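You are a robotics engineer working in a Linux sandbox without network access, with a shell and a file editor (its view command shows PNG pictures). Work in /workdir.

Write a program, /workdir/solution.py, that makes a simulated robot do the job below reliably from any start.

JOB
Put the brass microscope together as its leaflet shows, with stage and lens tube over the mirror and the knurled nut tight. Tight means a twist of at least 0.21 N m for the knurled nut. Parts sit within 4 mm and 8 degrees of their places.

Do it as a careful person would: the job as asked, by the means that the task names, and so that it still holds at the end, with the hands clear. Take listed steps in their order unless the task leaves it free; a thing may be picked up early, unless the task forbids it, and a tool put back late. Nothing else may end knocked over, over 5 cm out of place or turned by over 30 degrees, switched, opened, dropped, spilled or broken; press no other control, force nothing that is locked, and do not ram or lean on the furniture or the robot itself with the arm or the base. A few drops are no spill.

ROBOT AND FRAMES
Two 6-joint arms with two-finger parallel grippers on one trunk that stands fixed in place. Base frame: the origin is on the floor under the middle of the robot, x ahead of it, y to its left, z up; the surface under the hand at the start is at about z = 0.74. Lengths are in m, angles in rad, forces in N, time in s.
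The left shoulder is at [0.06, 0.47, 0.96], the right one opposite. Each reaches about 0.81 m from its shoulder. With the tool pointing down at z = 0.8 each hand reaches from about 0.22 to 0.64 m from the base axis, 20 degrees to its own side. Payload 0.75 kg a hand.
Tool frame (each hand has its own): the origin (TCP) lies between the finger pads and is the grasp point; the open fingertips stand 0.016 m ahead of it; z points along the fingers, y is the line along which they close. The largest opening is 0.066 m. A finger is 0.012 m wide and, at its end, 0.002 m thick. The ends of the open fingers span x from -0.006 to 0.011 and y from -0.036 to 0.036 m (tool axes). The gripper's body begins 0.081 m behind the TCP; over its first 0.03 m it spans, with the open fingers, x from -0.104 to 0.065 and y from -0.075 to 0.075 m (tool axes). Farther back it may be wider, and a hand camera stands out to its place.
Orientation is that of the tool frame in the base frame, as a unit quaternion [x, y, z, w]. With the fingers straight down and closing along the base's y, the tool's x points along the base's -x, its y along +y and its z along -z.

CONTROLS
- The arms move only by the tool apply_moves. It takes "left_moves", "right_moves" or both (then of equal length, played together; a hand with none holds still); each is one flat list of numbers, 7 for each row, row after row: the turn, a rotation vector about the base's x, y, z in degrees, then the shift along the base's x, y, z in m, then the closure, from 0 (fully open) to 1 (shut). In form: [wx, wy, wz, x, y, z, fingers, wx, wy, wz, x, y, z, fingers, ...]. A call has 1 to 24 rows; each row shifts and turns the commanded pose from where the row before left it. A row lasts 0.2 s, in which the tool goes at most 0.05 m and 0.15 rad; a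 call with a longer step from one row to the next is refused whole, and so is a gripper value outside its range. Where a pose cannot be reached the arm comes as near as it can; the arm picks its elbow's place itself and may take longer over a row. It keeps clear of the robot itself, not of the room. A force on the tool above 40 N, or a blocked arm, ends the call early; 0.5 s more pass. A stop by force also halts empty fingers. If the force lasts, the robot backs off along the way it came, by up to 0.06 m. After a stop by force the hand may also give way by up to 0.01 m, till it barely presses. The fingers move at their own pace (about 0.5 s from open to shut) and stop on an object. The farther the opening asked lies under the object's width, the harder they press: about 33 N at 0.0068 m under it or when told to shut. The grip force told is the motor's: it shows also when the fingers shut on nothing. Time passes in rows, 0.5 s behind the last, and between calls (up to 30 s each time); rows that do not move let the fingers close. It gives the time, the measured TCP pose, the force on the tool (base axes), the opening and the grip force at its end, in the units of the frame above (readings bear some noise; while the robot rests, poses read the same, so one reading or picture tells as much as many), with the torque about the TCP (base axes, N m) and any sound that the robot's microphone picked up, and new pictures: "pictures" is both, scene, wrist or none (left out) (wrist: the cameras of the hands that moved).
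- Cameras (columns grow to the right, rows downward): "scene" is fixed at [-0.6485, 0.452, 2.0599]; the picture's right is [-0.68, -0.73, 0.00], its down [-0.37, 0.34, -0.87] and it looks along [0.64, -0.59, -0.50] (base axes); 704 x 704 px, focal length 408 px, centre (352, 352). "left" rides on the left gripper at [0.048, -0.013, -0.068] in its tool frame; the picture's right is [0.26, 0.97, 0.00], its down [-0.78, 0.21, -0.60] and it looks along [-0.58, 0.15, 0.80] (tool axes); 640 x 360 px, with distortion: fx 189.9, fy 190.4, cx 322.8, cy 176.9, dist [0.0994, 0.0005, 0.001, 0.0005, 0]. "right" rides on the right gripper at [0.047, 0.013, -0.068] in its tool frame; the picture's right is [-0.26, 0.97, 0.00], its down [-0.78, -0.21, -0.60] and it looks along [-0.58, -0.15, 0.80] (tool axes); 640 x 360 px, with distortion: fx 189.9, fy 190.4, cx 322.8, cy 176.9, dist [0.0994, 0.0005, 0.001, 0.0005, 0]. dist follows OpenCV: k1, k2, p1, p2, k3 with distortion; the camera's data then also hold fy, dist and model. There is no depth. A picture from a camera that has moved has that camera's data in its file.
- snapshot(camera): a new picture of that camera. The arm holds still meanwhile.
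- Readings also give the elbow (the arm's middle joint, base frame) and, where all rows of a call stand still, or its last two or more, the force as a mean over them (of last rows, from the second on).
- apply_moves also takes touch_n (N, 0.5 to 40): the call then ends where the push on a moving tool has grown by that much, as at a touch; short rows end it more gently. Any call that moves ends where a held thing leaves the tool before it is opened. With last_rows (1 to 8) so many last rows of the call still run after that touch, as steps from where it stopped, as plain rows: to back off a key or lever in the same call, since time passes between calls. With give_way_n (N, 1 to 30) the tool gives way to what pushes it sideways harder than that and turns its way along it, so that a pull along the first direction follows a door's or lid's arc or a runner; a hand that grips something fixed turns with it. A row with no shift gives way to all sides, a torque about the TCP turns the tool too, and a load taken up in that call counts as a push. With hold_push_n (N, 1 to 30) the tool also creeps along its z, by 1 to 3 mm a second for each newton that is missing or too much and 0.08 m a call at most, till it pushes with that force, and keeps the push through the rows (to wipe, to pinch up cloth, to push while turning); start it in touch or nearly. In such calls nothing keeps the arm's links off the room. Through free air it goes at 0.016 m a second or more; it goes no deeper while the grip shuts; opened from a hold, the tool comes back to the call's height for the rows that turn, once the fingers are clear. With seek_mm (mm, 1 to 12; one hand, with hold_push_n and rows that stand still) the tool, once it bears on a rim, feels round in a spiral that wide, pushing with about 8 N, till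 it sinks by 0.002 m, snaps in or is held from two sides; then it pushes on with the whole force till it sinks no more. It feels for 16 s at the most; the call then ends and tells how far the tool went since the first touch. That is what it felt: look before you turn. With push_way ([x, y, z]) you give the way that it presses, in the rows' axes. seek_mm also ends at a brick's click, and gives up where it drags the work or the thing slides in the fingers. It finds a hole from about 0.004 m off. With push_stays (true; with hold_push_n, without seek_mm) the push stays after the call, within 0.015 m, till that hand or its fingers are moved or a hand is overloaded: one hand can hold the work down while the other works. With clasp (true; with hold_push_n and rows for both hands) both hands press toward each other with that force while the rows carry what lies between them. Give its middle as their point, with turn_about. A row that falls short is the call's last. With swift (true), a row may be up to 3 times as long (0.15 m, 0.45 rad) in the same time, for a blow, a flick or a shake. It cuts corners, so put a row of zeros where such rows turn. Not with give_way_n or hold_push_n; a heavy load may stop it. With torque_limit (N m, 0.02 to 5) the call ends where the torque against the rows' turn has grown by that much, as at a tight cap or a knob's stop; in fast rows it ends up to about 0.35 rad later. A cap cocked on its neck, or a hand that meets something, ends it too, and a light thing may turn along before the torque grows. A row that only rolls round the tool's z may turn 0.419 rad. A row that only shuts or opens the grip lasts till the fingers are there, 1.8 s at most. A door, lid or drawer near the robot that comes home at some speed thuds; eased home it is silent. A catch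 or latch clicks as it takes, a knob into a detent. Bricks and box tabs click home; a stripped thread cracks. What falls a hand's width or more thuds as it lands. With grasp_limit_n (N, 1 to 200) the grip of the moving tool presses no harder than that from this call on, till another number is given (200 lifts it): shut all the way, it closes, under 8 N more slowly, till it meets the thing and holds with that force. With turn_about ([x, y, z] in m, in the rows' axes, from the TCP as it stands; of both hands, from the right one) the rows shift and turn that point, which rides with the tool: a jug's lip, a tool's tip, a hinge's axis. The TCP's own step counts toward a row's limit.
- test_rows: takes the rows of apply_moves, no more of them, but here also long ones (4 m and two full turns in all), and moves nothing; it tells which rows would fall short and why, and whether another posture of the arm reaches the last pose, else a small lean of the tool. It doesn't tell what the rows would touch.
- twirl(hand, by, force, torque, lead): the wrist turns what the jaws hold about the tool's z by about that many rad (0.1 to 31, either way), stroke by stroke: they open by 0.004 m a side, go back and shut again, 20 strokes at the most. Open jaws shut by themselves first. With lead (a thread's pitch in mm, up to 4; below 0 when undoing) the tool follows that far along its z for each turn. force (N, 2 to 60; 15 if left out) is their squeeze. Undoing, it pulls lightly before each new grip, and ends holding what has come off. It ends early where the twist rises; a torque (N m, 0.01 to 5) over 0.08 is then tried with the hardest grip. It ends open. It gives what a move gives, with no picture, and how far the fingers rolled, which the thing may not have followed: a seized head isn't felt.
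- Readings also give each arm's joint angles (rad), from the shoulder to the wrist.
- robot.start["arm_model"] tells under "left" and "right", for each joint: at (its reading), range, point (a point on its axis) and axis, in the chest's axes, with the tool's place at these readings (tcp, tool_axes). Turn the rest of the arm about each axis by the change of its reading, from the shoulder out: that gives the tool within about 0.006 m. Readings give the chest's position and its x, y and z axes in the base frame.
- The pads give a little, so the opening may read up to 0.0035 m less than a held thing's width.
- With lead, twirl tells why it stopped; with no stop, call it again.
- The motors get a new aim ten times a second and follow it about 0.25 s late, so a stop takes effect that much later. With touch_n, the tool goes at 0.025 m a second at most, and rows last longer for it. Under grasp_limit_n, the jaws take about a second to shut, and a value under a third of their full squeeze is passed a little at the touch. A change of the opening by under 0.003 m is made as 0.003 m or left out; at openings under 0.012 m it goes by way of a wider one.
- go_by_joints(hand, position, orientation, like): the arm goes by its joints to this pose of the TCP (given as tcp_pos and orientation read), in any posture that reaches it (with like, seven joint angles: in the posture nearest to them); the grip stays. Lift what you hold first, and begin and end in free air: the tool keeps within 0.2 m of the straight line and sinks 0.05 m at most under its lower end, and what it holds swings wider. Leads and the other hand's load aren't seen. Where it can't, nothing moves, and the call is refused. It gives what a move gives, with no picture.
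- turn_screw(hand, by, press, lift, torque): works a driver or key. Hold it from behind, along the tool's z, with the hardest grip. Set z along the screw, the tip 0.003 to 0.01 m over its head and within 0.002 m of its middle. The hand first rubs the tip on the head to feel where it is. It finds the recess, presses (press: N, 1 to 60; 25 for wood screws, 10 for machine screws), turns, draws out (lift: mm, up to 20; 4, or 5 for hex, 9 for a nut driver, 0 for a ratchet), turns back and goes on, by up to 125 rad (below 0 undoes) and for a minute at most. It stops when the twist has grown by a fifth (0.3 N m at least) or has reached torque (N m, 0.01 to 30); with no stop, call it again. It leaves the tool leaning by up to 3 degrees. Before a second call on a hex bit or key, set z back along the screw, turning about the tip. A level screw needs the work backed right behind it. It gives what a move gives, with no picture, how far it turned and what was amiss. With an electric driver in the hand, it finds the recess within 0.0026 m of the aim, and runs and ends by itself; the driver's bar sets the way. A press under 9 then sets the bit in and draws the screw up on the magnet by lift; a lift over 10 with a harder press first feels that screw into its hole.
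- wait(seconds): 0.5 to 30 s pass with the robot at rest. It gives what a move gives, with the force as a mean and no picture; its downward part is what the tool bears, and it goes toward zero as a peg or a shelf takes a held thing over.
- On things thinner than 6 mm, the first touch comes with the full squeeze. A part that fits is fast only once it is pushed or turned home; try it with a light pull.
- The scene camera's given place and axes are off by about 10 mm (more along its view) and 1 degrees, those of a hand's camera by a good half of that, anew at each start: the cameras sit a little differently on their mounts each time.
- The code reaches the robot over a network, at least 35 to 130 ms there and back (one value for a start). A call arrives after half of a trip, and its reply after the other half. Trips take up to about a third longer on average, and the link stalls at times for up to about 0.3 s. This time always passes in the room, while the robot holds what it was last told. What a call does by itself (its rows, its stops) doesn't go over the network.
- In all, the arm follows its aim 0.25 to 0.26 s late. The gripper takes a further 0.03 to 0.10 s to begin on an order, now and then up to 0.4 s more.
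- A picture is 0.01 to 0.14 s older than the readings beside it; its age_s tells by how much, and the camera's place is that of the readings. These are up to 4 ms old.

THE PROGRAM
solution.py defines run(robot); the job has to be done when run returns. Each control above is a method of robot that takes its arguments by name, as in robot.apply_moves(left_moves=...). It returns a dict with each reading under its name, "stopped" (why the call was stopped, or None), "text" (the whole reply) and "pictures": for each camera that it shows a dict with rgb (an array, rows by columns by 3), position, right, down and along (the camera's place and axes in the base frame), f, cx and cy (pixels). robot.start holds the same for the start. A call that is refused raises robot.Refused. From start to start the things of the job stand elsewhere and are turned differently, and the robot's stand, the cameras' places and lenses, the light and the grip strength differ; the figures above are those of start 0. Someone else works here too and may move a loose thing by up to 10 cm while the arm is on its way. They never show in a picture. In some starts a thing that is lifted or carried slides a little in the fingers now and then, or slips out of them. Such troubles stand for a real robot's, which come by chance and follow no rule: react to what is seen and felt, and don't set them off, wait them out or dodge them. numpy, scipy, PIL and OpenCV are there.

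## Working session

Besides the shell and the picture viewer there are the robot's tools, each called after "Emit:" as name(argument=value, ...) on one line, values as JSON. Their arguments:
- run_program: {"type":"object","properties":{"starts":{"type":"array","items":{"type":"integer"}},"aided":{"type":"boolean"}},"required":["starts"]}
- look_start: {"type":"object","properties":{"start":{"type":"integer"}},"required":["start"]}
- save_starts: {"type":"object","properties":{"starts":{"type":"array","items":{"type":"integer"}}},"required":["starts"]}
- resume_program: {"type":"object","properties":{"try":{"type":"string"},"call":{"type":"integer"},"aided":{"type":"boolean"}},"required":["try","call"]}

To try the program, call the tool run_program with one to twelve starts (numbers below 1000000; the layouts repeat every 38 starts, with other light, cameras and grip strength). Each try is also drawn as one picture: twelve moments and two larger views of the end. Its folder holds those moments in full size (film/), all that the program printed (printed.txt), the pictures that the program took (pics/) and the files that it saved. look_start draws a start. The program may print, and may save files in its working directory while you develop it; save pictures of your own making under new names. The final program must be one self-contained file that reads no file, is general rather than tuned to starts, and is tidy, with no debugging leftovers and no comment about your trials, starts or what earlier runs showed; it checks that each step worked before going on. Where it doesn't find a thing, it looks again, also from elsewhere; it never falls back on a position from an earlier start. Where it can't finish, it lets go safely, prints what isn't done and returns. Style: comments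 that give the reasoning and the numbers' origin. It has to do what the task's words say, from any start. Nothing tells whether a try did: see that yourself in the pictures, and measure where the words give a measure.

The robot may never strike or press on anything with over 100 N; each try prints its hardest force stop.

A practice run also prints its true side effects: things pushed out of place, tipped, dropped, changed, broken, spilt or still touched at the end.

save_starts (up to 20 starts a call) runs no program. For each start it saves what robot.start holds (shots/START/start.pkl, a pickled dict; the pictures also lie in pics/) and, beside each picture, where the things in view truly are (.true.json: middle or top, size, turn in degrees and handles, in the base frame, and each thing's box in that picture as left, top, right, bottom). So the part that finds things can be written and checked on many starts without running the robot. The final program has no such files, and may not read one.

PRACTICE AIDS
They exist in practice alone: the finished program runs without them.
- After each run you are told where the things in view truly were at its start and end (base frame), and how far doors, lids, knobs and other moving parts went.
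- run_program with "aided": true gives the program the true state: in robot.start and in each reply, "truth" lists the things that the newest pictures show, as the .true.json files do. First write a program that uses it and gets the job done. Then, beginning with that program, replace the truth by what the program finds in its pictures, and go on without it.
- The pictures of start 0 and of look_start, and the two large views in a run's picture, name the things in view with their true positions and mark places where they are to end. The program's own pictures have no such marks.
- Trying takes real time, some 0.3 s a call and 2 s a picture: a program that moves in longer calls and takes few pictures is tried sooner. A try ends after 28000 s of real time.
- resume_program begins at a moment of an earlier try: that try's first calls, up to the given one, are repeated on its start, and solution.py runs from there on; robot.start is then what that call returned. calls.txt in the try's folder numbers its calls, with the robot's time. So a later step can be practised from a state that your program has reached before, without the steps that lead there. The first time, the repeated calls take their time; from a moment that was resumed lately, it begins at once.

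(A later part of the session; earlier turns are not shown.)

```bash
cd /workdir; ls -la . src dev runs; wc -l src/*.py
```

```text
.:
total 84
drwxr-xr-x  8 agent agent  4096 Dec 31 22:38 .
drwxr-xr-x 22 root  root   4096 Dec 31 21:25 ..
drwxr-xr-x  3 agent agent  4096 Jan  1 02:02 dev
drwxr-xr-x  2 agent agent  4096 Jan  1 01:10 pics
drwxr-xr-x 20 agent agent  4096 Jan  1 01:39 runs
drwxr-xr-x 42 agent agent  4096 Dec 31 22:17 shots
-rw-r--r--  1 agent agent 52698 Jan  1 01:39 solution.py
drwxr-xr-x  2 agent agent  4096 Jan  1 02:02 src
drwxr-xr-x  3 agent agent  4096 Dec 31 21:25 start0

dev:
total 136
drwxr-xr-x 3 agent agent 4096 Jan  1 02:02 .
drwxr-xr-x 8 agent agent 4096 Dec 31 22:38 ..
-rw-r--r-- 1 agent agent 1537 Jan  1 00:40 P.json
-rw-r--r-- 1 agent agent 1565 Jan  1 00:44 Pnew.json
-rw-r--r-- 1 agent agent 7202 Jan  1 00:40 bundle.py
-rw-r--r-- 1 agent agent  908 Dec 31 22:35 crops.py
-rw-r--r-- 1 agent agent 3704 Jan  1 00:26 dims.py
-rw-r--r-- 1 agent agent 1068 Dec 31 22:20 e1.py
-rw-r--r-- 1 agent agent 1892 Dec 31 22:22 e2.py
-rw-r--r-- 1 agent agent 2853 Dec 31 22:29 e3.py
-rw-r--r-- 1 agent agent 1683 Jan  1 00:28 e4.py
-rw-r--r-- 1 agent agent 7992 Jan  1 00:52 e5.py
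-rw-r--r-- 1 agent agent 1062 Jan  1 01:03 e6.py
-rw-r--r-- 1 agent agent  878 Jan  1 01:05 e7.py
-rw-r--r-- 1 agent agent 1246 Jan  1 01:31 e8.py
-rw-r--r-- 1 agent agent 9709 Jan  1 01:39 e9.py
-rw-r--r-- 1 agent agent 1728 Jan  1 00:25 env.py
-rw-r--r-- 1 agent agent 1192 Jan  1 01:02 env2.py
-rw-r--r-- 1 agent agent 1369 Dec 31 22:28 kin.py
-rw-r--r-- 1 agent agent  648 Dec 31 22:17 layouts.py
-rw-r--r-- 1 agent agent 2226 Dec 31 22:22 lib0.py
-rw-r--r-- 1 agent agent 3397 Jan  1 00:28 lib1.py
-rw-r--r-- 1 agent agent  934 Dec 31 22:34 logpics.py
-rw-r--r-- 1 agent agent 6447 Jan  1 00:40 models.py
-rw-r--r-- 1 agent agent  702 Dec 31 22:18 mont.py
-rw-r--r-- 1 agent agent  963 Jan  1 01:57 over.py
-rw-r--r-- 1 agent agent 2397 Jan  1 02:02 plansim.py
-rw-r--r-- 1 agent agent 1356 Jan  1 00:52 rec.py
drwxr-xr-x 2 agent agent 4096 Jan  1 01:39 src_v1

runs:
total 80
drwxr-xr-x 20 agent agent 4096 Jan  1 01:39 .
drwxr-xr-x  8 agent agent 4096 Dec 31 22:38 ..
drwxr-xr-x  3 agent agent 4096 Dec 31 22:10 002_start1
drwxr-xr-x  4 agent agent 4096 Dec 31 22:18 004_start0
drwxr-xr-x  4 agent agent 4096 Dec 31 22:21 005_start0
drwxr-xr-x  4 agent agent 4096 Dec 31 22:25 006_start0
drwxr-xr-x  4 agent agent 4096 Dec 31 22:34 007_start2
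drwxr-xr-x  4 agent agent 4096 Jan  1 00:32 008_start13
drwxr-xr-x  4 agent agent 4096 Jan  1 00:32 008_start22
drwxr-xr-x  4 agent agent 4096 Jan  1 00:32 008_start8
drwxr-xr-x  4 agent agent 4096 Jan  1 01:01 009_start2
drwxr-xr-x  4 agent agent 4096 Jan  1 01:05 010_start2
drwxr-xr-x  4 agent agent 4096 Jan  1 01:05 010_start5
drwxr-xr-x  4 agent agent 4096 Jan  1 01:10 011_start11
drwxr-xr-x  4 agent agent 4096 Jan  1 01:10 011_start2
drwxr-xr-x  4 agent agent 4096 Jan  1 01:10 011_start5
drwxr-xr-x  4 agent agent 4096 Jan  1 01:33 012_start2
drwxr-xr-x  4 agent agent 4096 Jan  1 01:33 012_start5
drwxr-xr-x  4 agent agent 4096 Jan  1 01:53 013_start14
drwxr-xr-x  4 agent agent 4096 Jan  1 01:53 013_start40

src:
total 92
drwxr-xr-x 2 agent agent  4096 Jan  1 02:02 .
drwxr-xr-x 8 agent agent  4096 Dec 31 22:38 ..
-rw-r--r-- 1 agent agent  2398 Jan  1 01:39 a_math.py
-rw-r--r-- 1 agent agent  5969 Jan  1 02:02 b_solid.py
-rw-r--r-- 1 agent agent 13139 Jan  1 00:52 c_view.py
-rw-r--r-- 1 agent agent  4884 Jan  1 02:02 d_parts.py
-rw-r--r-- 1 agent agent  5037 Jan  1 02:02 e_arm.py
-rw-r--r-- 1 agent agent  4799 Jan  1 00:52 f_belief.py
-rw-r--r-- 1 agent agent 10065 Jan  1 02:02 g_hand.py
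-rw-r--r-- 1 agent agent 18629 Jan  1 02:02 h_plan.py
   95 src/a_math.py
  130 src/b_solid.py
  235 src/c_view.py
   91 src/d_parts.py
  101 src/e_arm.py
  109 src/f_belief.py
  193 src/g_hand.py
  336 src/h_plan.py
 1290 total
```

```bash
cd /workdir; cat src/a_math.py src/b_solid.py src/c_view.py
```

```text
import functools

import cv2
import numpy as np
from scipy import ndimage
from scipy.spatial import ConvexHull
from scipy.spatial.transform import Rotation

MM = 1e-3
DEG = np.pi / 180
UP = np.array([0.0, 0.0, 1.0])


# ------------------------------------------------------------------ poses
# A pose is a 4 x 4 matrix. A small change of a pose is six numbers in the
# pose's own frame: a rotation vector, then a shift.

def rot(x=0.0, y=0.0, z=0.0):
    return cv2.Rodrigues(np.array([x, y, z], float))[0]


def rotvec(matrix):
    return Rotation.from_matrix(matrix[..., :3, :3]).as_rotvec()


def pose(turn=None, at=(0, 0, 0)):
    out = np.eye(4)
    if turn is not None:
        out[:3, :3] = turn
    out[:3, 3] = at
    return out


def shift(x=0.0, y=0.0, z=0.0):
    return pose(at=(x, y, z))


def inv(p):
    return pose(p[:3, :3].T, -p[:3, :3].T @ p[:3, 3])


def apply(p, points):
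    return np.asarray(points) @ p[:3, :3].T + p[:3, 3]


def changed(p, change):
    return p @ pose(rot(*change[:3]), change[3:])


def change_from(a, b):
    step = inv(a) @ b
    return np.r_[rotvec(step), step[:3, 3]]


def difference(a, b):
    """The turn and the shift that take pose a to pose b, along the room's axes."""
    return np.concatenate([rotvec(b[..., :3, :3] @ a[..., :3, :3].swapaxes(-1, -2)), (b - a)[..., :3, 3]], -1)


def moved(p, by):
    return pose(rot(*by[:3]) @ p[:3, :3], p[:3, 3] + by[3:])


def raised(p, height):
    return shift(z=height) @ p


def straight(start, goal, stride=15 * MM, turn=6 * DEG):
    """Poses on the straight way from one pose to another, both included."""
    whole = difference(start, goal)
    count = 2 + int(max(norm(whole[3:]) / stride, norm(whole[:3]) / turn))
    return np.array([moved(start, whole * part) for part in np.linspace(0, 1, count)])


def carry_change(p):
    """The matrix that takes a change in frame a to frame b, for p = a as seen from b."""
    turn = p[:3, :3]
    return np.block([[turn, np.zeros((3, 3))], [np.cross(p[:3, 3], turn.T).T, turn]])


def spread(turn, move):
    """Covariance of a pose from standard deviations, each one number or three."""
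    return np.diag(np.r_[np.broadcast_to(turn, 3), np.broadcast_to(move, 3)] ** 2)


def heading(p):
    return np.arctan2(p[1, 0], p[0, 0])


def wrap(angle):
    return (angle + np.pi) % (2 * np.pi) - np.pi


def norm(v):
    return np.linalg.norm(v, axis=-1)


# ------------------------------------------------------------------ solids
WOOD, BRASS, BLACK, STEEL, RED, SHADE, ANY = range(7)


class Hull:
    """A convex shape: its planes, and its edges with the normals of the two faces at each."""

    def __init__(self, points):
        self.points = np.asarray(points, float)
        hull = ConvexHull(self.points)
        self.planes = hull.equations[np.unique(hull.equations.round(6), axis=0, return_index=True)[1]]
        face, side = np.nonzero(hull.neighbors > np.arange(len(hull.neighbors))[:, None])
        normals = np.stack([hull.equations[face, :3], hull.equations[hull.neighbors[face, side], :3]], 1)
        bend = (normals[:, 0] * normals[:, 1]).sum(1)
        real = bend < 1 - 1e-7
        self.ends = np.c_[hull.simplices[face, (side + 1) % 3], hull.simplices[face, (side + 2) % 3]][real]
        self.normals = normals[real]
        self.sharp = bend[real] < np.cos(35 * DEG)
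        self.triangles = self.points[hull.simplices]
        self.volume = hull.volume

    def skin(self, spacing):
        """Points all over the surface."""
        points = []
        for a, b, c in self.triangles:
            n = int(max(norm(a - b), norm(b - c), norm(c - a)) / spacing) + 1
            i, j = np.nonzero(np.add.outer(np.arange(n + 1), np.arange(n + 1)) <= n)
            points.append(a + np.outer(i / n, b - a) + np.outer(j / n, c - a))
        return np.vstack(points)

    def span(self, origin, rays, margin=0.0):
        """Where each ray enters and leaves the shape, and the normals there."""
        slope = rays @ self.planes[:, :3].T
        slope[np.abs(slope) < 1e-9] = 1e-9
        t = (margin - self.planes[:, :3] @ origin - self.planes[:, 3]) / slope
        enter, leave = np.where(slope < 0, t, -np.inf), np.where(slope > 0, t, np.inf)
        return enter.max(1), leave.min(1), self.planes[enter.argmax(1), :3], self.planes[leave.argmin(1), :3]


class Solid:
    """A convex piece of one material, with a convex hole if it has one. Points are in mm."""

    def __init__(self, stuff, points, hole=None):
        self.stuff = stuff
        self.hull = Hull(np.asarray(points) * MM)
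        self.hole = None if hole is None else Hull(np.asarray(hole) * MM)
        self.middle = (self.hull.points.min(0) + self.hull.points.max(0)) / 2
        self.radius = norm(self.hull.points - self.middle).max()

    def cast(self, origin, rays):
        """For the unit rays that hit: their numbers, the distance, the normal and the material."""
        towards = self.middle - origin
        near = np.nonzero(towards @ towards - (rays @ towards) ** 2 < self.radius ** 2)[0]
        enter, leave, normal, _ = self.hull.span(origin, rays[near])
        stuff = np.full(len(near), self.stuff)
        if self.hole is not None:
            first, last, _, wall = self.hole.span(origin, rays[near], 1e-5)
            inside = (first < enter) & (last > enter)
            enter = np.where(inside, last, enter)
            normal[inside], stuff[inside] = -wall[inside], SHADE
        hit = (enter < leave) & (enter > 0)
        return near[hit], enter[hit], normal[hit], stuff[hit]


class Body:
    """Solids that move as one, for keeping clear of things. Holes count as filled."""

    def __init__(self, solids):
        self.planes = np.vstack([solid.hull.planes for solid in solids])
        self.firsts = np.cumsum([0] + [len(solid.hull.planes) for solid in solids[:-1]])
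        self.corners = np.vstack([solid.hull.points for solid in solids])
        self.middle = (self.corners.min(0) + self.corners.max(0)) / 2
        self.radius = norm(self.corners - self.middle).max()

    def distance(self, points, place=np.eye(4)):
        """At least how far each point lies outside, with the body at this place."""
        planes = self.planes @ inv(place)
        return np.maximum.reduceat(planes[:, :3] @ points.T + planes[:, 3:], self.firsts).min(0)


def box(x, y, z):
    return np.array([(a, b, c) for a in x for b in y for c in z], float)


def slab(x, y, height, top, bottom, corner):
    """A box on the table with rounded edges; the last three numbers are their radii."""
    steps = np.linspace(0, np.pi / 2, 4)
    points = []
    for radius, level, way in ((top, height - top, 1), (bottom, bottom, -1)):
        for rise in steps:
            bend = corner * np.cos(rise) + 0.01
            for angle in steps:
                dx, dy = radius * (1 - np.cos(rise)) + bend * (1 - np.array([np.cos(angle), np.sin(angle)]))
                points.append(box((x[0] + dx, x[1] - dx), (y[0] + dy, y[1] - dy), [level + way * radius * np.sin(rise)]))
    return np.vstack(points)


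def lathe(*profile, x=0.0):
    """A round shape about an upright axis at x, from (diameter, height) pairs."""
    angle = np.arange(24) * np.pi / 12
    # 0.503: a polygon of 24 sides with the circle's mean radius.
    return np.vstack([np.c_[x + 0.503 * d * np.cos(angle), 0.503 * d * np.sin(angle), np.full(24, z)]
                      for d, z in profile])


def drum(diameter, low, high, x=0.0):
    return lathe((diameter, low), (diameter, high), x=x)


def square(side, low, high):
    return box((-side / 2, side / 2), (-side / 2, side / 2), (low, high))


def cast(things, rays):
    """What the camera's rays meet first among things, a list of (solids, pose in the camera)."""
    depth = np.full(len(rays), np.inf)
    normal = np.zeros((len(rays), 3))
    stuff = np.full(len(rays), WOOD)
    owner = np.full(len(rays), -1)
    for number, (solids, place) in enumerate(things):
        origin, local = inv(place)[:3, 3], rays @ place[:3, :3]
        for solid in solids:
            which, far, facing, material = solid.cast(origin, local)
            first = far < depth[which]
            which = which[first]
            depth[which], stuff[which], owner[which] = far[first], material[first], number
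            normal[which] = facing[first] @ place[:3, :3].T
    return depth, normal, stuff, owner


# ------------------------------------------------------------------ pictures
# How each material looks, with the colours divided by the table's: mean and
# spread of the brightness, then of the yellowness (red minus blue).
LOOKS = np.array([
    (0.80, 0.25, 0.03, 0.11),   # WOOD
    (0.62, 0.28, 0.43, 0.15),   # BRASS
    (0.26, 0.18, -0.06, 0.14),  # BLACK
    (0.72, 0.38, -0.08, 0.28),  # STEEL
    (0.40, 0.15, 0.18, 0.10),   # RED
    (0.14, 0.16, 0.18, 0.16),   # SHADE: the inside of a hole
    (0.70, 0.60, 0.00, 0.35),   # ANY
])


class View:
    """One picture of a hand camera, with its lens model."""

    def __init__(self, picture):
        self.rgb = picture["rgb"]
        self.focal = np.array([picture["f"], picture.get("fy", picture["f"])])
        self.centre = np.array([picture["cx"], picture["cy"]]) - 0.2
        self.dist = np.asarray(picture.get("dist", np.zeros(5)), float)
        self.size = np.array(self.rgb.shape[1::-1])
        self.hidden = np.zeros(self.rgb.shape[:2], np.uint8)
        self.set_wood(self.wood_colour())

    def wood_colour(self):
        """The table is the commonest light orange colour in the picture."""
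        rgb = self.rgb[::4, ::4].reshape(-1, 3).astype(np.float32) + 1
        warmth = np.log(rgb[:, 0] / rgb[:, 2])
        wood = (warmth > 0.3) & (warmth < 0.95) & (rgb[:, 1] > 70) & (rgb[:, 1] > 0.68 * rgb[:, 0])
        return np.median(rgb[wood], 0) if wood.sum() > 200 else np.array([190.0, 150.0, 105.0])

    def set_wood(self, colour):
        red, green, blue = cv2.split(self.rgb.astype(np.float32) / np.float32(colour))
        self.looks = cv2.merge([(red + green + blue) / 3, red - blue, red - green])

    def project(self, points):
        k1, k2, p1, p2, k3 = self.dist
        x, y = (points[..., i] / np.maximum(points[..., 2], 1e-3) for i in (0, 1))
        r2 = np.minimum(x * x + y * y, 9.0)
        grow = 1 + r2 * (k1 + r2 * (k2 + r2 * k3))
        bent = np.stack([x * grow + 2 * p1 * x * y + p2 * (r2 + 2 * x * x),
                         y * grow + 2 * p2 * x * y + p1 * (r2 + 2 * y * y)], -1)
        return bent * self.focal + self.centre

    def rays(self, pixels):
        flat = (np.asarray(pixels, float) - self.centre) / self.focal
        guess = np.c_[flat / np.sqrt(1 + self.dist[0] * (flat ** 2).sum(1, keepdims=True)), np.ones(len(flat))]
        for _ in range(5):
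            slope = 1 + 2.5 * self.dist[0] * (guess[:, :2] ** 2).sum(1, keepdims=True)
            guess[:, :2] += (pixels - self.project(guess)) / self.focal / slope
        return guess / norm(guess)[:, None]

    def inside(self, pixels, margin=2):
        return ((pixels > margin) & (pixels < self.size - 1 - margin)).all(-1)

    def free(self, pixels):
        """Whether these pixels lie in the picture and clear of the fingers."""
        spot = np.clip(np.rint(pixels), 0, self.size - 1).astype(int)
        return self.inside(pixels) & (self.hidden[spot[..., 1], spot[..., 0]] == 0)

    def sample(self, pixels):
        pixels = np.ascontiguousarray(pixels, np.float32)
        return cv2.remap(self.looks, pixels, None, cv2.INTER_CUBIC, borderMode=cv2.BORDER_REPLICATE)

    def cover(self, solids, place):
        """The mask of the pixels that these solids cover."""
        mask = np.zeros_like(self.hidden)
        for solid in solids:
            ends = apply(place, solid.hull.points)[solid.hull.ends]
            along = np.linspace(0, 1, 6)[:, None, None]
            points = (ends[:, 0] * along + ends[:, 1] * (1 - along)).reshape(-1, 3)
            points = points[points[:, 2] > 2 * MM]
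            if len(points) > 2:
                # Straight lines bend in the picture, so take the outline before the lens.
                ring = cv2.convexHull(np.float32(points[:, :2] / points[:, 2:]))[:, 0]
                ring = np.linspace(ring, np.roll(ring, -1, 0), 16, axis=1).reshape(-1, 2)
                outline = self.project(np.c_[np.clip(ring, -20, 20), np.ones(len(ring))])
                cv2.fillPoly(mask, [np.rint(outline).astype(np.int32)], 1)
        return mask


class Outline:
    """Points on those edges of a model that should show in a view, about `spacing` pixels apart."""

    def __init__(self, view, solids, place, others=(), spacing=2.0, behind=WOOD, creases=True):
        eye = inv(place)[:3, 3]
        starts, ends, tags = [], [], []
        for number, solid in enumerate(solids):
            for is_hole, hull in enumerate((solid.hull, solid.hole)):
                if hull is not None:
                    a, b = hull.points[hull.ends[:, 0]], hull.points[hull.ends[:, 1]]
                    front = np.einsum("ijk,ik->ij", hull.normals, eye - a) > 0
                    shows = hull.sharp if is_hole else (front[:, 0] != front[:, 1]) | (front.all(1) & hull.sharp)
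                    starts.append(a[shows])
                    ends.append(b[shows])
                    tags.append(np.c_[np.full((shows.sum(), 2), (number, is_hole)), hull.ends[shows]])
        starts, ends = np.vstack(starts), np.vstack(ends)
        # Fine steps along every edge first, then thinned to an even spacing in the picture.
        count = np.ceil(norm(ends - starts) / (0.6 * MM)).astype(int)
        edge = np.repeat(np.arange(len(count)), count)
        part = (np.arange(len(edge)) - (np.cumsum(count) - count)[edge] + 0.5) / count[edge]
        step = (ends - starts)[edge] / count[edge, None]
        points = starts[edge] + (ends - starts)[edge] * part[:, None]
        seen = apply(place, points)
        pixels = view.project(seen)
        tangent = view.project(apply(place, points + step)) - pixels
        shown = (seen[:, 2] > 10 * MM) & view.inside(pixels) & (norm(tangent) > 1e-3)
        keep = np.nonzero(np.diff(np.cumsum(norm(tangent) * shown) // spacing, prepend=0) > 0)[0]
        self.whole = len(keep)
        keep = keep[view.free(pixels[keep])]
        pixels, tangent = pixels[keep], tangent[keep] / norm(tangent[keep])[:, None]
        across = np.c_[-tangent[:, 1], tangent[:, 0]]
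        # One ray at the edge tells whether it is in sight, one to each side what meets there.
        rays = view.rays(np.vstack([pixels, pixels - across, pixels + across]))
        depth, normal, stuff, owner = (a.reshape(3, len(keep), *a.shape[1:])
                                       for a in cast([(solids, place), *others], rays))
        stuff[owner < 0] = behind
        far = norm(seen[keep])
        clear = (depth[0] > far - 0.7 * MM) & ~((owner[1:] > 0) & (depth[1:] < far - 2 * MM)).any(0)
        with np.errstate(invalid="ignore"):
            jump = np.abs(depth[1] - depth[2]) > 4 * MM + 0.03 * far
        crease = ((normal[1] * normal[2]).sum(1) < 0.8) | jump
        differs = stuff[1] != stuff[2]
        good = clear & (differs | crease & creases) & (owner[1:] == 0).any(0)
        self.points, self.pixels, self.across = points[keep][good], pixels[good], across[good]
        self.stuff = stuff[1:, good]
        # An edge within one material often doesn't show at all.
        self.weight = np.where(differs[good], 1.0, 0.4)
        self.tags, self.part = np.vstack(tags)[edge[keep][good]], part[keep][good]

    def __len__(self):
        return len(self.points)

    def slopes(self, view, place):
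        """How far each point moves across its edge (pixels) for a change of the pose."""
        moves = np.concatenate([np.cross(np.eye(3)[:, None], self.points), np.tile(np.eye(3)[:, None], (1, len(self), 1))])
        moved = view.project(apply(place, self.points + 1e-5 * moves)) - self.pixels
        return (moved * self.across).sum(-1).T / 1e-5

    def find_edges(self, view, reach, most=5):
        """The best edges in the picture across each point: their offsets, and 0..1 for how well they match."""
        offsets = np.arange(-reach - 3, reach + 3.1, 0.5)
        line = self.pixels[:, None] + offsets[:, None] * self.across[:, None]
        along = self.across[:, None, ::-1] * (1, -1)
        looks = sum(view.sample(line + side * along) for side in (-0.8, 0, 0.8))[..., :2] / 3
        slope = ndimage.gaussian_filter1d(looks, 1.2, axis=1, order=1) * 2
        strength = np.hypot(slope[..., 0], 1.5 * slope[..., 1])
        odd = 0
        for stuff, samples in zip(self.stuff, (4, -4)):
            # Two pixels to each side the colour should be that of the material there.
            usual = LOOKS[stuff, None]
            odd = odd + ((np.roll(looks, samples, 1) - usual[..., ::2]) ** 2 / usual[..., 1::2] ** 2).sum(-1)
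        before, after = np.roll(strength, 1, 1), np.roll(strength, -1, 1)
        peak = (strength > before) & (strength >= after) & (np.abs(offsets) <= reach) & view.free(line)
        match = peak * strength ** 2 / (strength ** 2 + 0.06 ** 2) * np.exp(-0.3 * np.maximum(odd - 3, 0))
        exact = offsets + 0.25 * (after - before) / np.maximum(2 * strength - before - after, 1e-9)
        best = np.argsort(-match, 1)[:, :most]
        match = np.take_along_axis(match, best, 1)
        return np.where(match > 0, np.take_along_axis(exact, best, 1), 0), match


class Fit:
    """A model's pose in a camera from the edges in the picture, searched round a guess.

    `information` is what the picture alone tells about the pose, `score` the
    share of the outline that lies on matching edges."""
    STRAY = 0.06  # the weight of "this edge isn't there"

    def __init__(self, view, solids, guess, covariance, others=(), behind=WOOD, creases=True, rounds=3):
        self.place, self.score, self.count = guess, 0.0, 0
        self.information = np.zeros((6, 6))
        prior = np.linalg.inv(covariance)
        for number in range(rounds):
            outline = Outline(view, solids, self.place, others, behind=behind, creases=creases)
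            if len(outline) < 12:
                self.score = 0.0
                return
            slopes = outline.slopes(view, self.place)
            doubt = np.sqrt(np.einsum("ij,jk,ik->i", slopes, covariance, slopes))
            reach = int(np.clip(2.5 * np.percentile(doubt, 80) + 2, 4, 30 if number == 0 else 8 // number))
            self.offsets, self.match = outline.find_edges(view, reach)
            self.slopes, self.outline = slopes, outline
            # Errors of the model repeat along an edge: at most about 60 points count as independent.
            self.share = outline.weight / max(2.0, outline.weight.sum() / 60)
            pull = change_from(self.place, guess)
            starts = self.search(covariance, reach) if number == 0 else [np.zeros(6)]
            widths = (2.0, 1.4, 1.0, 0.7) if number == 0 else (1.0, 0.7, 0.5, 0.5)
            step = max((self.climb(start, widths, prior, pull) for start in starts), key=lambda c: c[0])[1]
            self.place = changed(self.place, step)
        self.miss = self.offsets - (slopes @ step)[:, None]
        belief = self.belief(self.miss, 0.5).sum(1)
        self.information = (slopes.T * (belief * self.share)) @ slopes / 0.5 ** 2
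        self.hits = (np.minimum(2 * self.match, 1) * np.exp(-0.5 * (self.miss / 0.9) ** 2)).max(1)
        self.score = np.average(self.hits, weights=outline.weight ** 2)
        self.count = len(outline)
        self.step = change_from(guess, self.place)
        self.pull = (self.information + prior) @ self.step
        self.surprise = self.step @ prior @ self.step

    def belief(self, miss, width):
        near = self.match * np.exp(-0.5 * (miss / width) ** 2)
        return near / (near.sum(1, keepdims=True) + self.STRAY)

    def search(self, covariance, reach):
        """Try many poses from the guess's spread, and return a few good ones that differ."""
        grid = np.arange(-reach - 1, reach + 1.1, 0.5)
        width = max(1.2, reach / 10)
        near = (self.match[..., None] * np.exp(-0.5 * ((self.offsets[..., None] - grid) / width) ** 2)).sum(1)
        gain = np.log1p(near / self.STRAY) * self.share[:, None]
        gain[:, [0, -1]] = 0
        draws = np.random.default_rng(0).normal(size=(2000, 6)) * 1.2
        steps = draws @ np.linalg.cholesky(covariance).T
        moves = steps @ self.slopes.T
        cells = np.clip(np.rint((moves - grid[0]) * 2), 0, len(grid) - 1).astype(int)
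        value = gain[np.arange(len(gain)), cells].sum(1) - 0.5 * (draws ** 2).sum(1)
        starts = [np.zeros(6)]
        for _ in range(4):
            best = value.argmax()
            starts.append(steps[best])
            value[np.abs(moves - moves[best]).mean(1) < width] = -np.inf
        return starts

    def climb(self, step, widths, prior, pull):
        for width in np.repeat(widths, 2):
            belief = self.belief(self.offsets - (self.slopes @ step)[:, None], width)
            weighted = self.slopes.T * self.share / width ** 2
            step = np.linalg.solve((weighted * belief.sum(1)) @ self.slopes + prior,
                                   weighted @ (belief * self.offsets).sum(1) + prior @ pull)
        miss = self.offsets - (self.slopes @ step)[:, None]
        near = (self.match * np.exp(-0.5 * (miss / widths[-1]) ** 2)).sum(1)
        return self.share @ np.log1p(near / self.STRAY) - 0.5 * (step - pull) @ prior @ (step - pull), step
```

```bash
cd /workdir; cat src/d_parts.py src/e_arm.py
```

```text
# ------------------------------------------------------------------ the kit
# All sizes are in mm and were measured in pictures of the parts. A part's frame
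# is the one it has in the microscope: z up, x from the post towards the mirror,
# the origin at its lowest level.
TABLE = 0.74
OPTICAL_AXIS = 60.0  # from the post


class Part:
    """A thing's shape, its place on the foot and the way to hold it.

    seat: where its origin ends in the foot's frame. travel: how far it goes down
    from the first touch to the seat. pinch: the point between the pads, `depth`
    behind the fingertips. width: the opening there. sides: the headings that the
    tool's x may have in the part's frame; a round part has none."""

    def __init__(self, solids, seat=None, travel=0, pinch=(0, 0, 0), depth=0, width=0, sides=()):
        self.solids, self.body = solids, Body(solids)
        self.seat = None if seat is None else pose(at=np.multiply(seat, MM))
        self.travel, self.depth, self.width = travel * MM, depth * MM, width * MM
        self.pinch = np.multiply(pinch, MM)
        self.round = len(sides) == 0
        self.sides = np.multiply(sides or [0], DEG)
        points = np.vstack([solid.hull.skin(4 * MM) for solid in solids])
        self.points = points[np.unique(np.rint(points / (5 * MM)), axis=0, return_index=True)[1]]
        self.height = points[:, 2].max()
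        self.rests = [shift(z=TABLE)]


def on_swivel(points):
    """The mirror's disc leans by 40 degrees about an axis 32.6 mm above the peg's end."""
    return points @ rot(y=40 * DEG).T + (0, 0, 32.6)


PARTS = {
    "foot": Part([
        Solid(BLACK, slab((-24.1, 22.7), (-49.7, 49.7), 16.9, 4.2, 8, 5.3)),
        *[Solid(BLACK, slab((12.7, 110.3), y, 18.9, 8, 8.8, 5.9)) for y in ((27.2, 50), (-50, -27.2))],
        Solid(BLACK, box((51.2, 68.8), (-30, 30), (0, 4.8))),
        Solid(BRASS, drum(17.8, 4.8, 19.5, OPTICAL_AXIS), drum(6.8, 5.8, 19.5, OPTICAL_AXIS)),
        Solid(BRASS, drum(35.8, 18.9, 20.8)),
        Solid(BRASS, drum(23, 20.8, 60.1)),
        Solid(BRASS, drum(33.5, 60.1, 62.7)),
        Solid(STEEL, np.vstack([square(11.9, 62.7, 130.7), square(7.5, 131.2, 132.6)])),
        Solid(STEEL, lathe((7.5, 132.6), (7.5, 147.7), (5.9, 148.5))),
    ], pinch=(0, 0, 78), depth=10, width=11.9, sides=(0, 90, 180, 270)),
    "block": Part([
        Solid(RED, box((-85, 85), (-30, 30), (0, 33.5))),
        *[Solid(SHADE, drum(d, 32.5, 33.6, x)) for d, x in ((10, 56), (19.8, 0), (24.9, -55))],
    ], sides=(0, 180)),
    "mirror": Part([
        Solid(BRASS, drum(6.5, 0, 14)),
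        Solid(BRASS, box((-5.7, 5.7), (-19.3, 19.3), (14, 15.6))),
        *[Solid(BRASS, box((-5.7, 5.7), (side * 17.3, side * 19.3), (15.6, 38.4))) for side in (1, -1)],
        Solid(BRASS, on_swivel(drum(33, -2, 2))),
        Solid(ANY, on_swivel(drum(30, 0, 2.2))),
    ], seat=(OPTICAL_AXIS, 0, 6), travel=14, pinch=(0, 0, 30), depth=11, width=38.5, sides=(0, 180)),
    "stage": Part([
        Solid(BLACK, square(25.5, 0, 17.9), square(12.3, 0, 17.9)),
        Solid(BLACK, box((12.75, 24.1), (-13, 13), (0, 4.4))),
        Solid(BLACK, box((24.1, 92), (-35, 35), (0, 4.5)), drum(15.3, 0, 4.5, OPTICAL_AXIS)),
        *[Solid(STEEL, box((35.4, 74.1), (side * 21.6, side * 26.5), (4.5, 5.6))) for side in (1, -1)],
    ], seat=(0, 0, 63.7), travel=84.8, pinch=(0, 0, 14), depth=7.5, width=25.5, sides=(90, 270)),
    "column": Part([
        Solid(BRASS, drum(24.8, 0, 34.3), drum(17.2, 0, 34.3)),
    ], seat=(0, 0, 81.7), travel=66.8, pinch=(0, 0, 20), depth=11, width=24.8),
    "arm": Part([
        Solid(BRASS, square(25.5, 0, 17.7), square(12.3, 0, 17.7)),
        Solid(BRASS, box((12.75, 44.5), (-6.6, 6.6), (2.6, 14.9))),
        Solid(BRASS, drum(33.8, 0, 24, OPTICAL_AXIS), drum(23.9, 0, 24, OPTICAL_AXIS)),
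    ], seat=(0, 0, 115.8), travel=32.7, pinch=(1, 0, 11), depth=9, width=25.5, sides=(0, 180)),
    "nut": Part([
        Solid(BRASS, drum(29.6, 4.3, 15), drum(7.9, 4.3, 15)),
        Solid(BRASS, drum(16, 0, 4.3), drum(7.9, 0, 4.3)),
    ], seat=(0, 0, 133.7), travel=14.8, pinch=(0, 0, 11), depth=6.5, width=29.6),
    "tube": Part([
        Solid(STEEL, drum(12.2, 0, 16.1)),
        Solid(BRASS, lathe((16.7, 16.1), (23.4, 19.9), (23.4, 56.4))),
        Solid(BLACK, drum(33, 56.4, 60.8)),
        Solid(BRASS, drum(23.4, 60.8, 111), drum(18.8, 81, 111)),
    ], seat=(OPTICAL_AXIS, 0, 83.4), travel=56.4, pinch=(0, 0, 90), depth=12, width=23.4),
    "eyepiece": Part([
        Solid(STEEL, drum(17.6, 0, 20.6)),
        Solid(BLACK, drum(26.3, 20.6, 32.3)),
        Solid(STEEL, drum(9.9, 31.3, 32.4)),
    ], seat=(OPTICAL_AXIS, 0, 173.8), travel=20.6, pinch=(0, 0, 27), depth=8, width=26.3),
}
PEG_HOLE = shift(56 * MM, 0, 20.5 * MM)  # where the mirror stands in the block
ORDER = ("mirror", "stage", "column", "arm", "nut", "tube", "eyepiece")  # the leaflet's


# ------------------------------------------------------------------ the robot
SIDES = ("left", "right")
FULL_GAP = 66 * MM
FINGERTIP = np.array([2.0, 0, 15.5]) * MM  # the middle between the fingers' ends, in the tool frame


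def mount(side):
    """The hand camera in the tool frame, as it is meant to sit."""
    s = 1 if side == "left" else -1
    axes = [[0.2564 * s, -0.7757, -0.5766], [0.9666, 0.206 * s, 0.1527 * s], [0, -0.5965, 0.8026]]
    return pose(Rotation.from_matrix(axes).as_matrix(), (0.0475, -0.0127 * s, -0.068))


@functools.lru_cache
def fingers(gap_mm):
    """Both fingers' blades, then their roots, in the tool frame; measured in the hand's pictures."""
    blade = np.vstack([box((-1.9, 8.2), (0, 1.8), [15.2]), box((-16.9, 17.5), (3, 17), [-28])])
    root = np.vstack([box((-17.4, 18), (2.5, 18), [-26]), box([40], (4, 26), [-50]), box((-24, 40), (4, 26), [-72])])
    return [Solid(BLACK, (piece + (0, gap_mm / 2, 0)) * (1, side, 1)) for piece in (blade, root) for side in (1, -1)]


@functools.lru_cache
def jaws(gap_mm):
    return Body(fingers(gap_mm))


# The gripper's body, the camera and the wrist in the tool frame; the forearm as seen from the wrist.
PALM = Body([Solid(BLACK, box((-104, 65), (-75, 75), (-115, -81))),
             Solid(BLACK, box((28, 72), (-36, 36), (-85, -50))),
             Solid(BLACK, box((-55, 55), (-55, 55), (-240, -111)))])
FOREARM = Body([Solid(BLACK, box((-300, 0), (-45, 45), (-45, 45)))])


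def about(axis, angle):
    """Turns about x, y or z (0, 1, 2) by each of these angles."""
    i, j = (axis + 1) % 3, (axis + 2) % 3
    out = np.zeros(np.shape(angle) + (4, 4)) + np.eye(4)
    out[..., i, i] = out[..., j, j] = np.cos(angle)
    out[..., j, i], out[..., i, j] = np.sin(angle), -np.sin(angle)
    return out


class Arm:
    """The six joints that move, with the lengths and ranges of the robot's arm_model."""
    AXES = (2, 1, 1, 0, 1, 0)
    UPPER, FOREARM, HAND = np.array([0.06, 0, 0.3]), 0.3, 0.19975
    LINKS = (np.eye(4), pose(rot(y=-np.pi / 2), UPPER), shift(FOREARM), np.eye(4), np.eye(4),
             pose(rot(y=np.pi / 2), (HAND, 0, 0)))
    # Narrower than the true ranges: clear of the stops, of a stretched elbow and of a straight wrist.
    LOW = np.array([-2.9, -1.7, 0.55, -2.9, 0.3, -2.95])
    HIGH = np.array([2.9, 1.17, 2.9, 2.9, 2.1, 2.95])

    def __init__(self, side):
        s = -1 if side == "left" else 1
        self.signs = np.array([s, 1, 1, s, 1, s])
        self.shoulder = np.array([0.06, -0.47 * s, 0.96])

    def frames(self, joints):
        """Each joint's frame, and last the tool's."""
        frames = [pose(at=self.shoulder)]
        for number, (axis, link) in enumerate(zip(self.AXES, self.LINKS)):
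            frames.append(frames[-1] @ about(axis, self.signs[number] * joints[..., number]) @ link)
        return frames

    def tool(self, joints):
        return self.frames(joints)[-1]

    def slopes(self, joints):
        """The change of the tool's pose for each joint's turn."""
        *frames, tool = self.frames(joints)
        return np.array([carry_change(inv(tool) @ frame)[:, axis] for frame, axis in zip(frames, self.AXES)]).T * self.signs

    def joints(self, tool):
        """The joints for one tool pose or many; a pose out of reach gives a stretched elbow."""
        wrist = tool[..., :3, 3] - self.HAND * tool[..., :3, 2] - self.shoulder
        upper, crank = norm(self.UPPER), np.arctan2(self.UPPER[0], self.UPPER[2])
        bend = np.arccos(np.clip((norm(wrist) ** 2 - upper ** 2 - self.FOREARM ** 2) / (2 * upper * self.FOREARM), -1, 1))
        swing = np.arctan2(wrist[..., 1], wrist[..., 0])
        lift = (np.arctan2(norm(wrist[..., :2]), wrist[..., 2]) - crank
                - np.arctan2(self.FOREARM * np.sin(bend), upper + self.FOREARM * np.cos(bend)))
        rest = about(1, np.pi / 2 - lift - bend - crank) @ about(2, -swing) @ tool @ about(1, -np.pi / 2)
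        return self.signs * np.stack([swing, lift, bend + crank, np.arctan2(rest[..., 1, 0], -rest[..., 2, 0]),
                                      np.arccos(np.clip(rest[..., 0, 0], -1, 1)),
                                      np.arctan2(rest[..., 0, 1], rest[..., 0, 2])], -1)

    def lifted(self, joints, heights):
        """The joints with the tool raised by each height, and drawn in where it would get out of reach."""
        tools = np.array([raised(self.tool(joints), height) for height in heights])
        wrists = tools[:, :3, 3] - self.HAND * tools[:, :3, 2] - self.shoulder
        reach = np.sqrt(max(0.57, norm(wrists[0])) ** 2 - wrists[:, 2:] ** 2)
        tools[:, :2, 3] -= wrists[:, :2] * np.maximum(0, 1 - reach / norm(wrists[:, :2])[:, None])
        return np.clip(self.joints(tools), np.minimum(self.LOW, joints), np.maximum(self.HIGH, joints))

    def room(self, joints):
        """The least angle left to any joint; below zero the pose is out of reach."""
        return np.minimum(joints - self.LOW, self.HIGH - joints).min(-1)


ARMS = {side: Arm(side) for side in SIDES}
```

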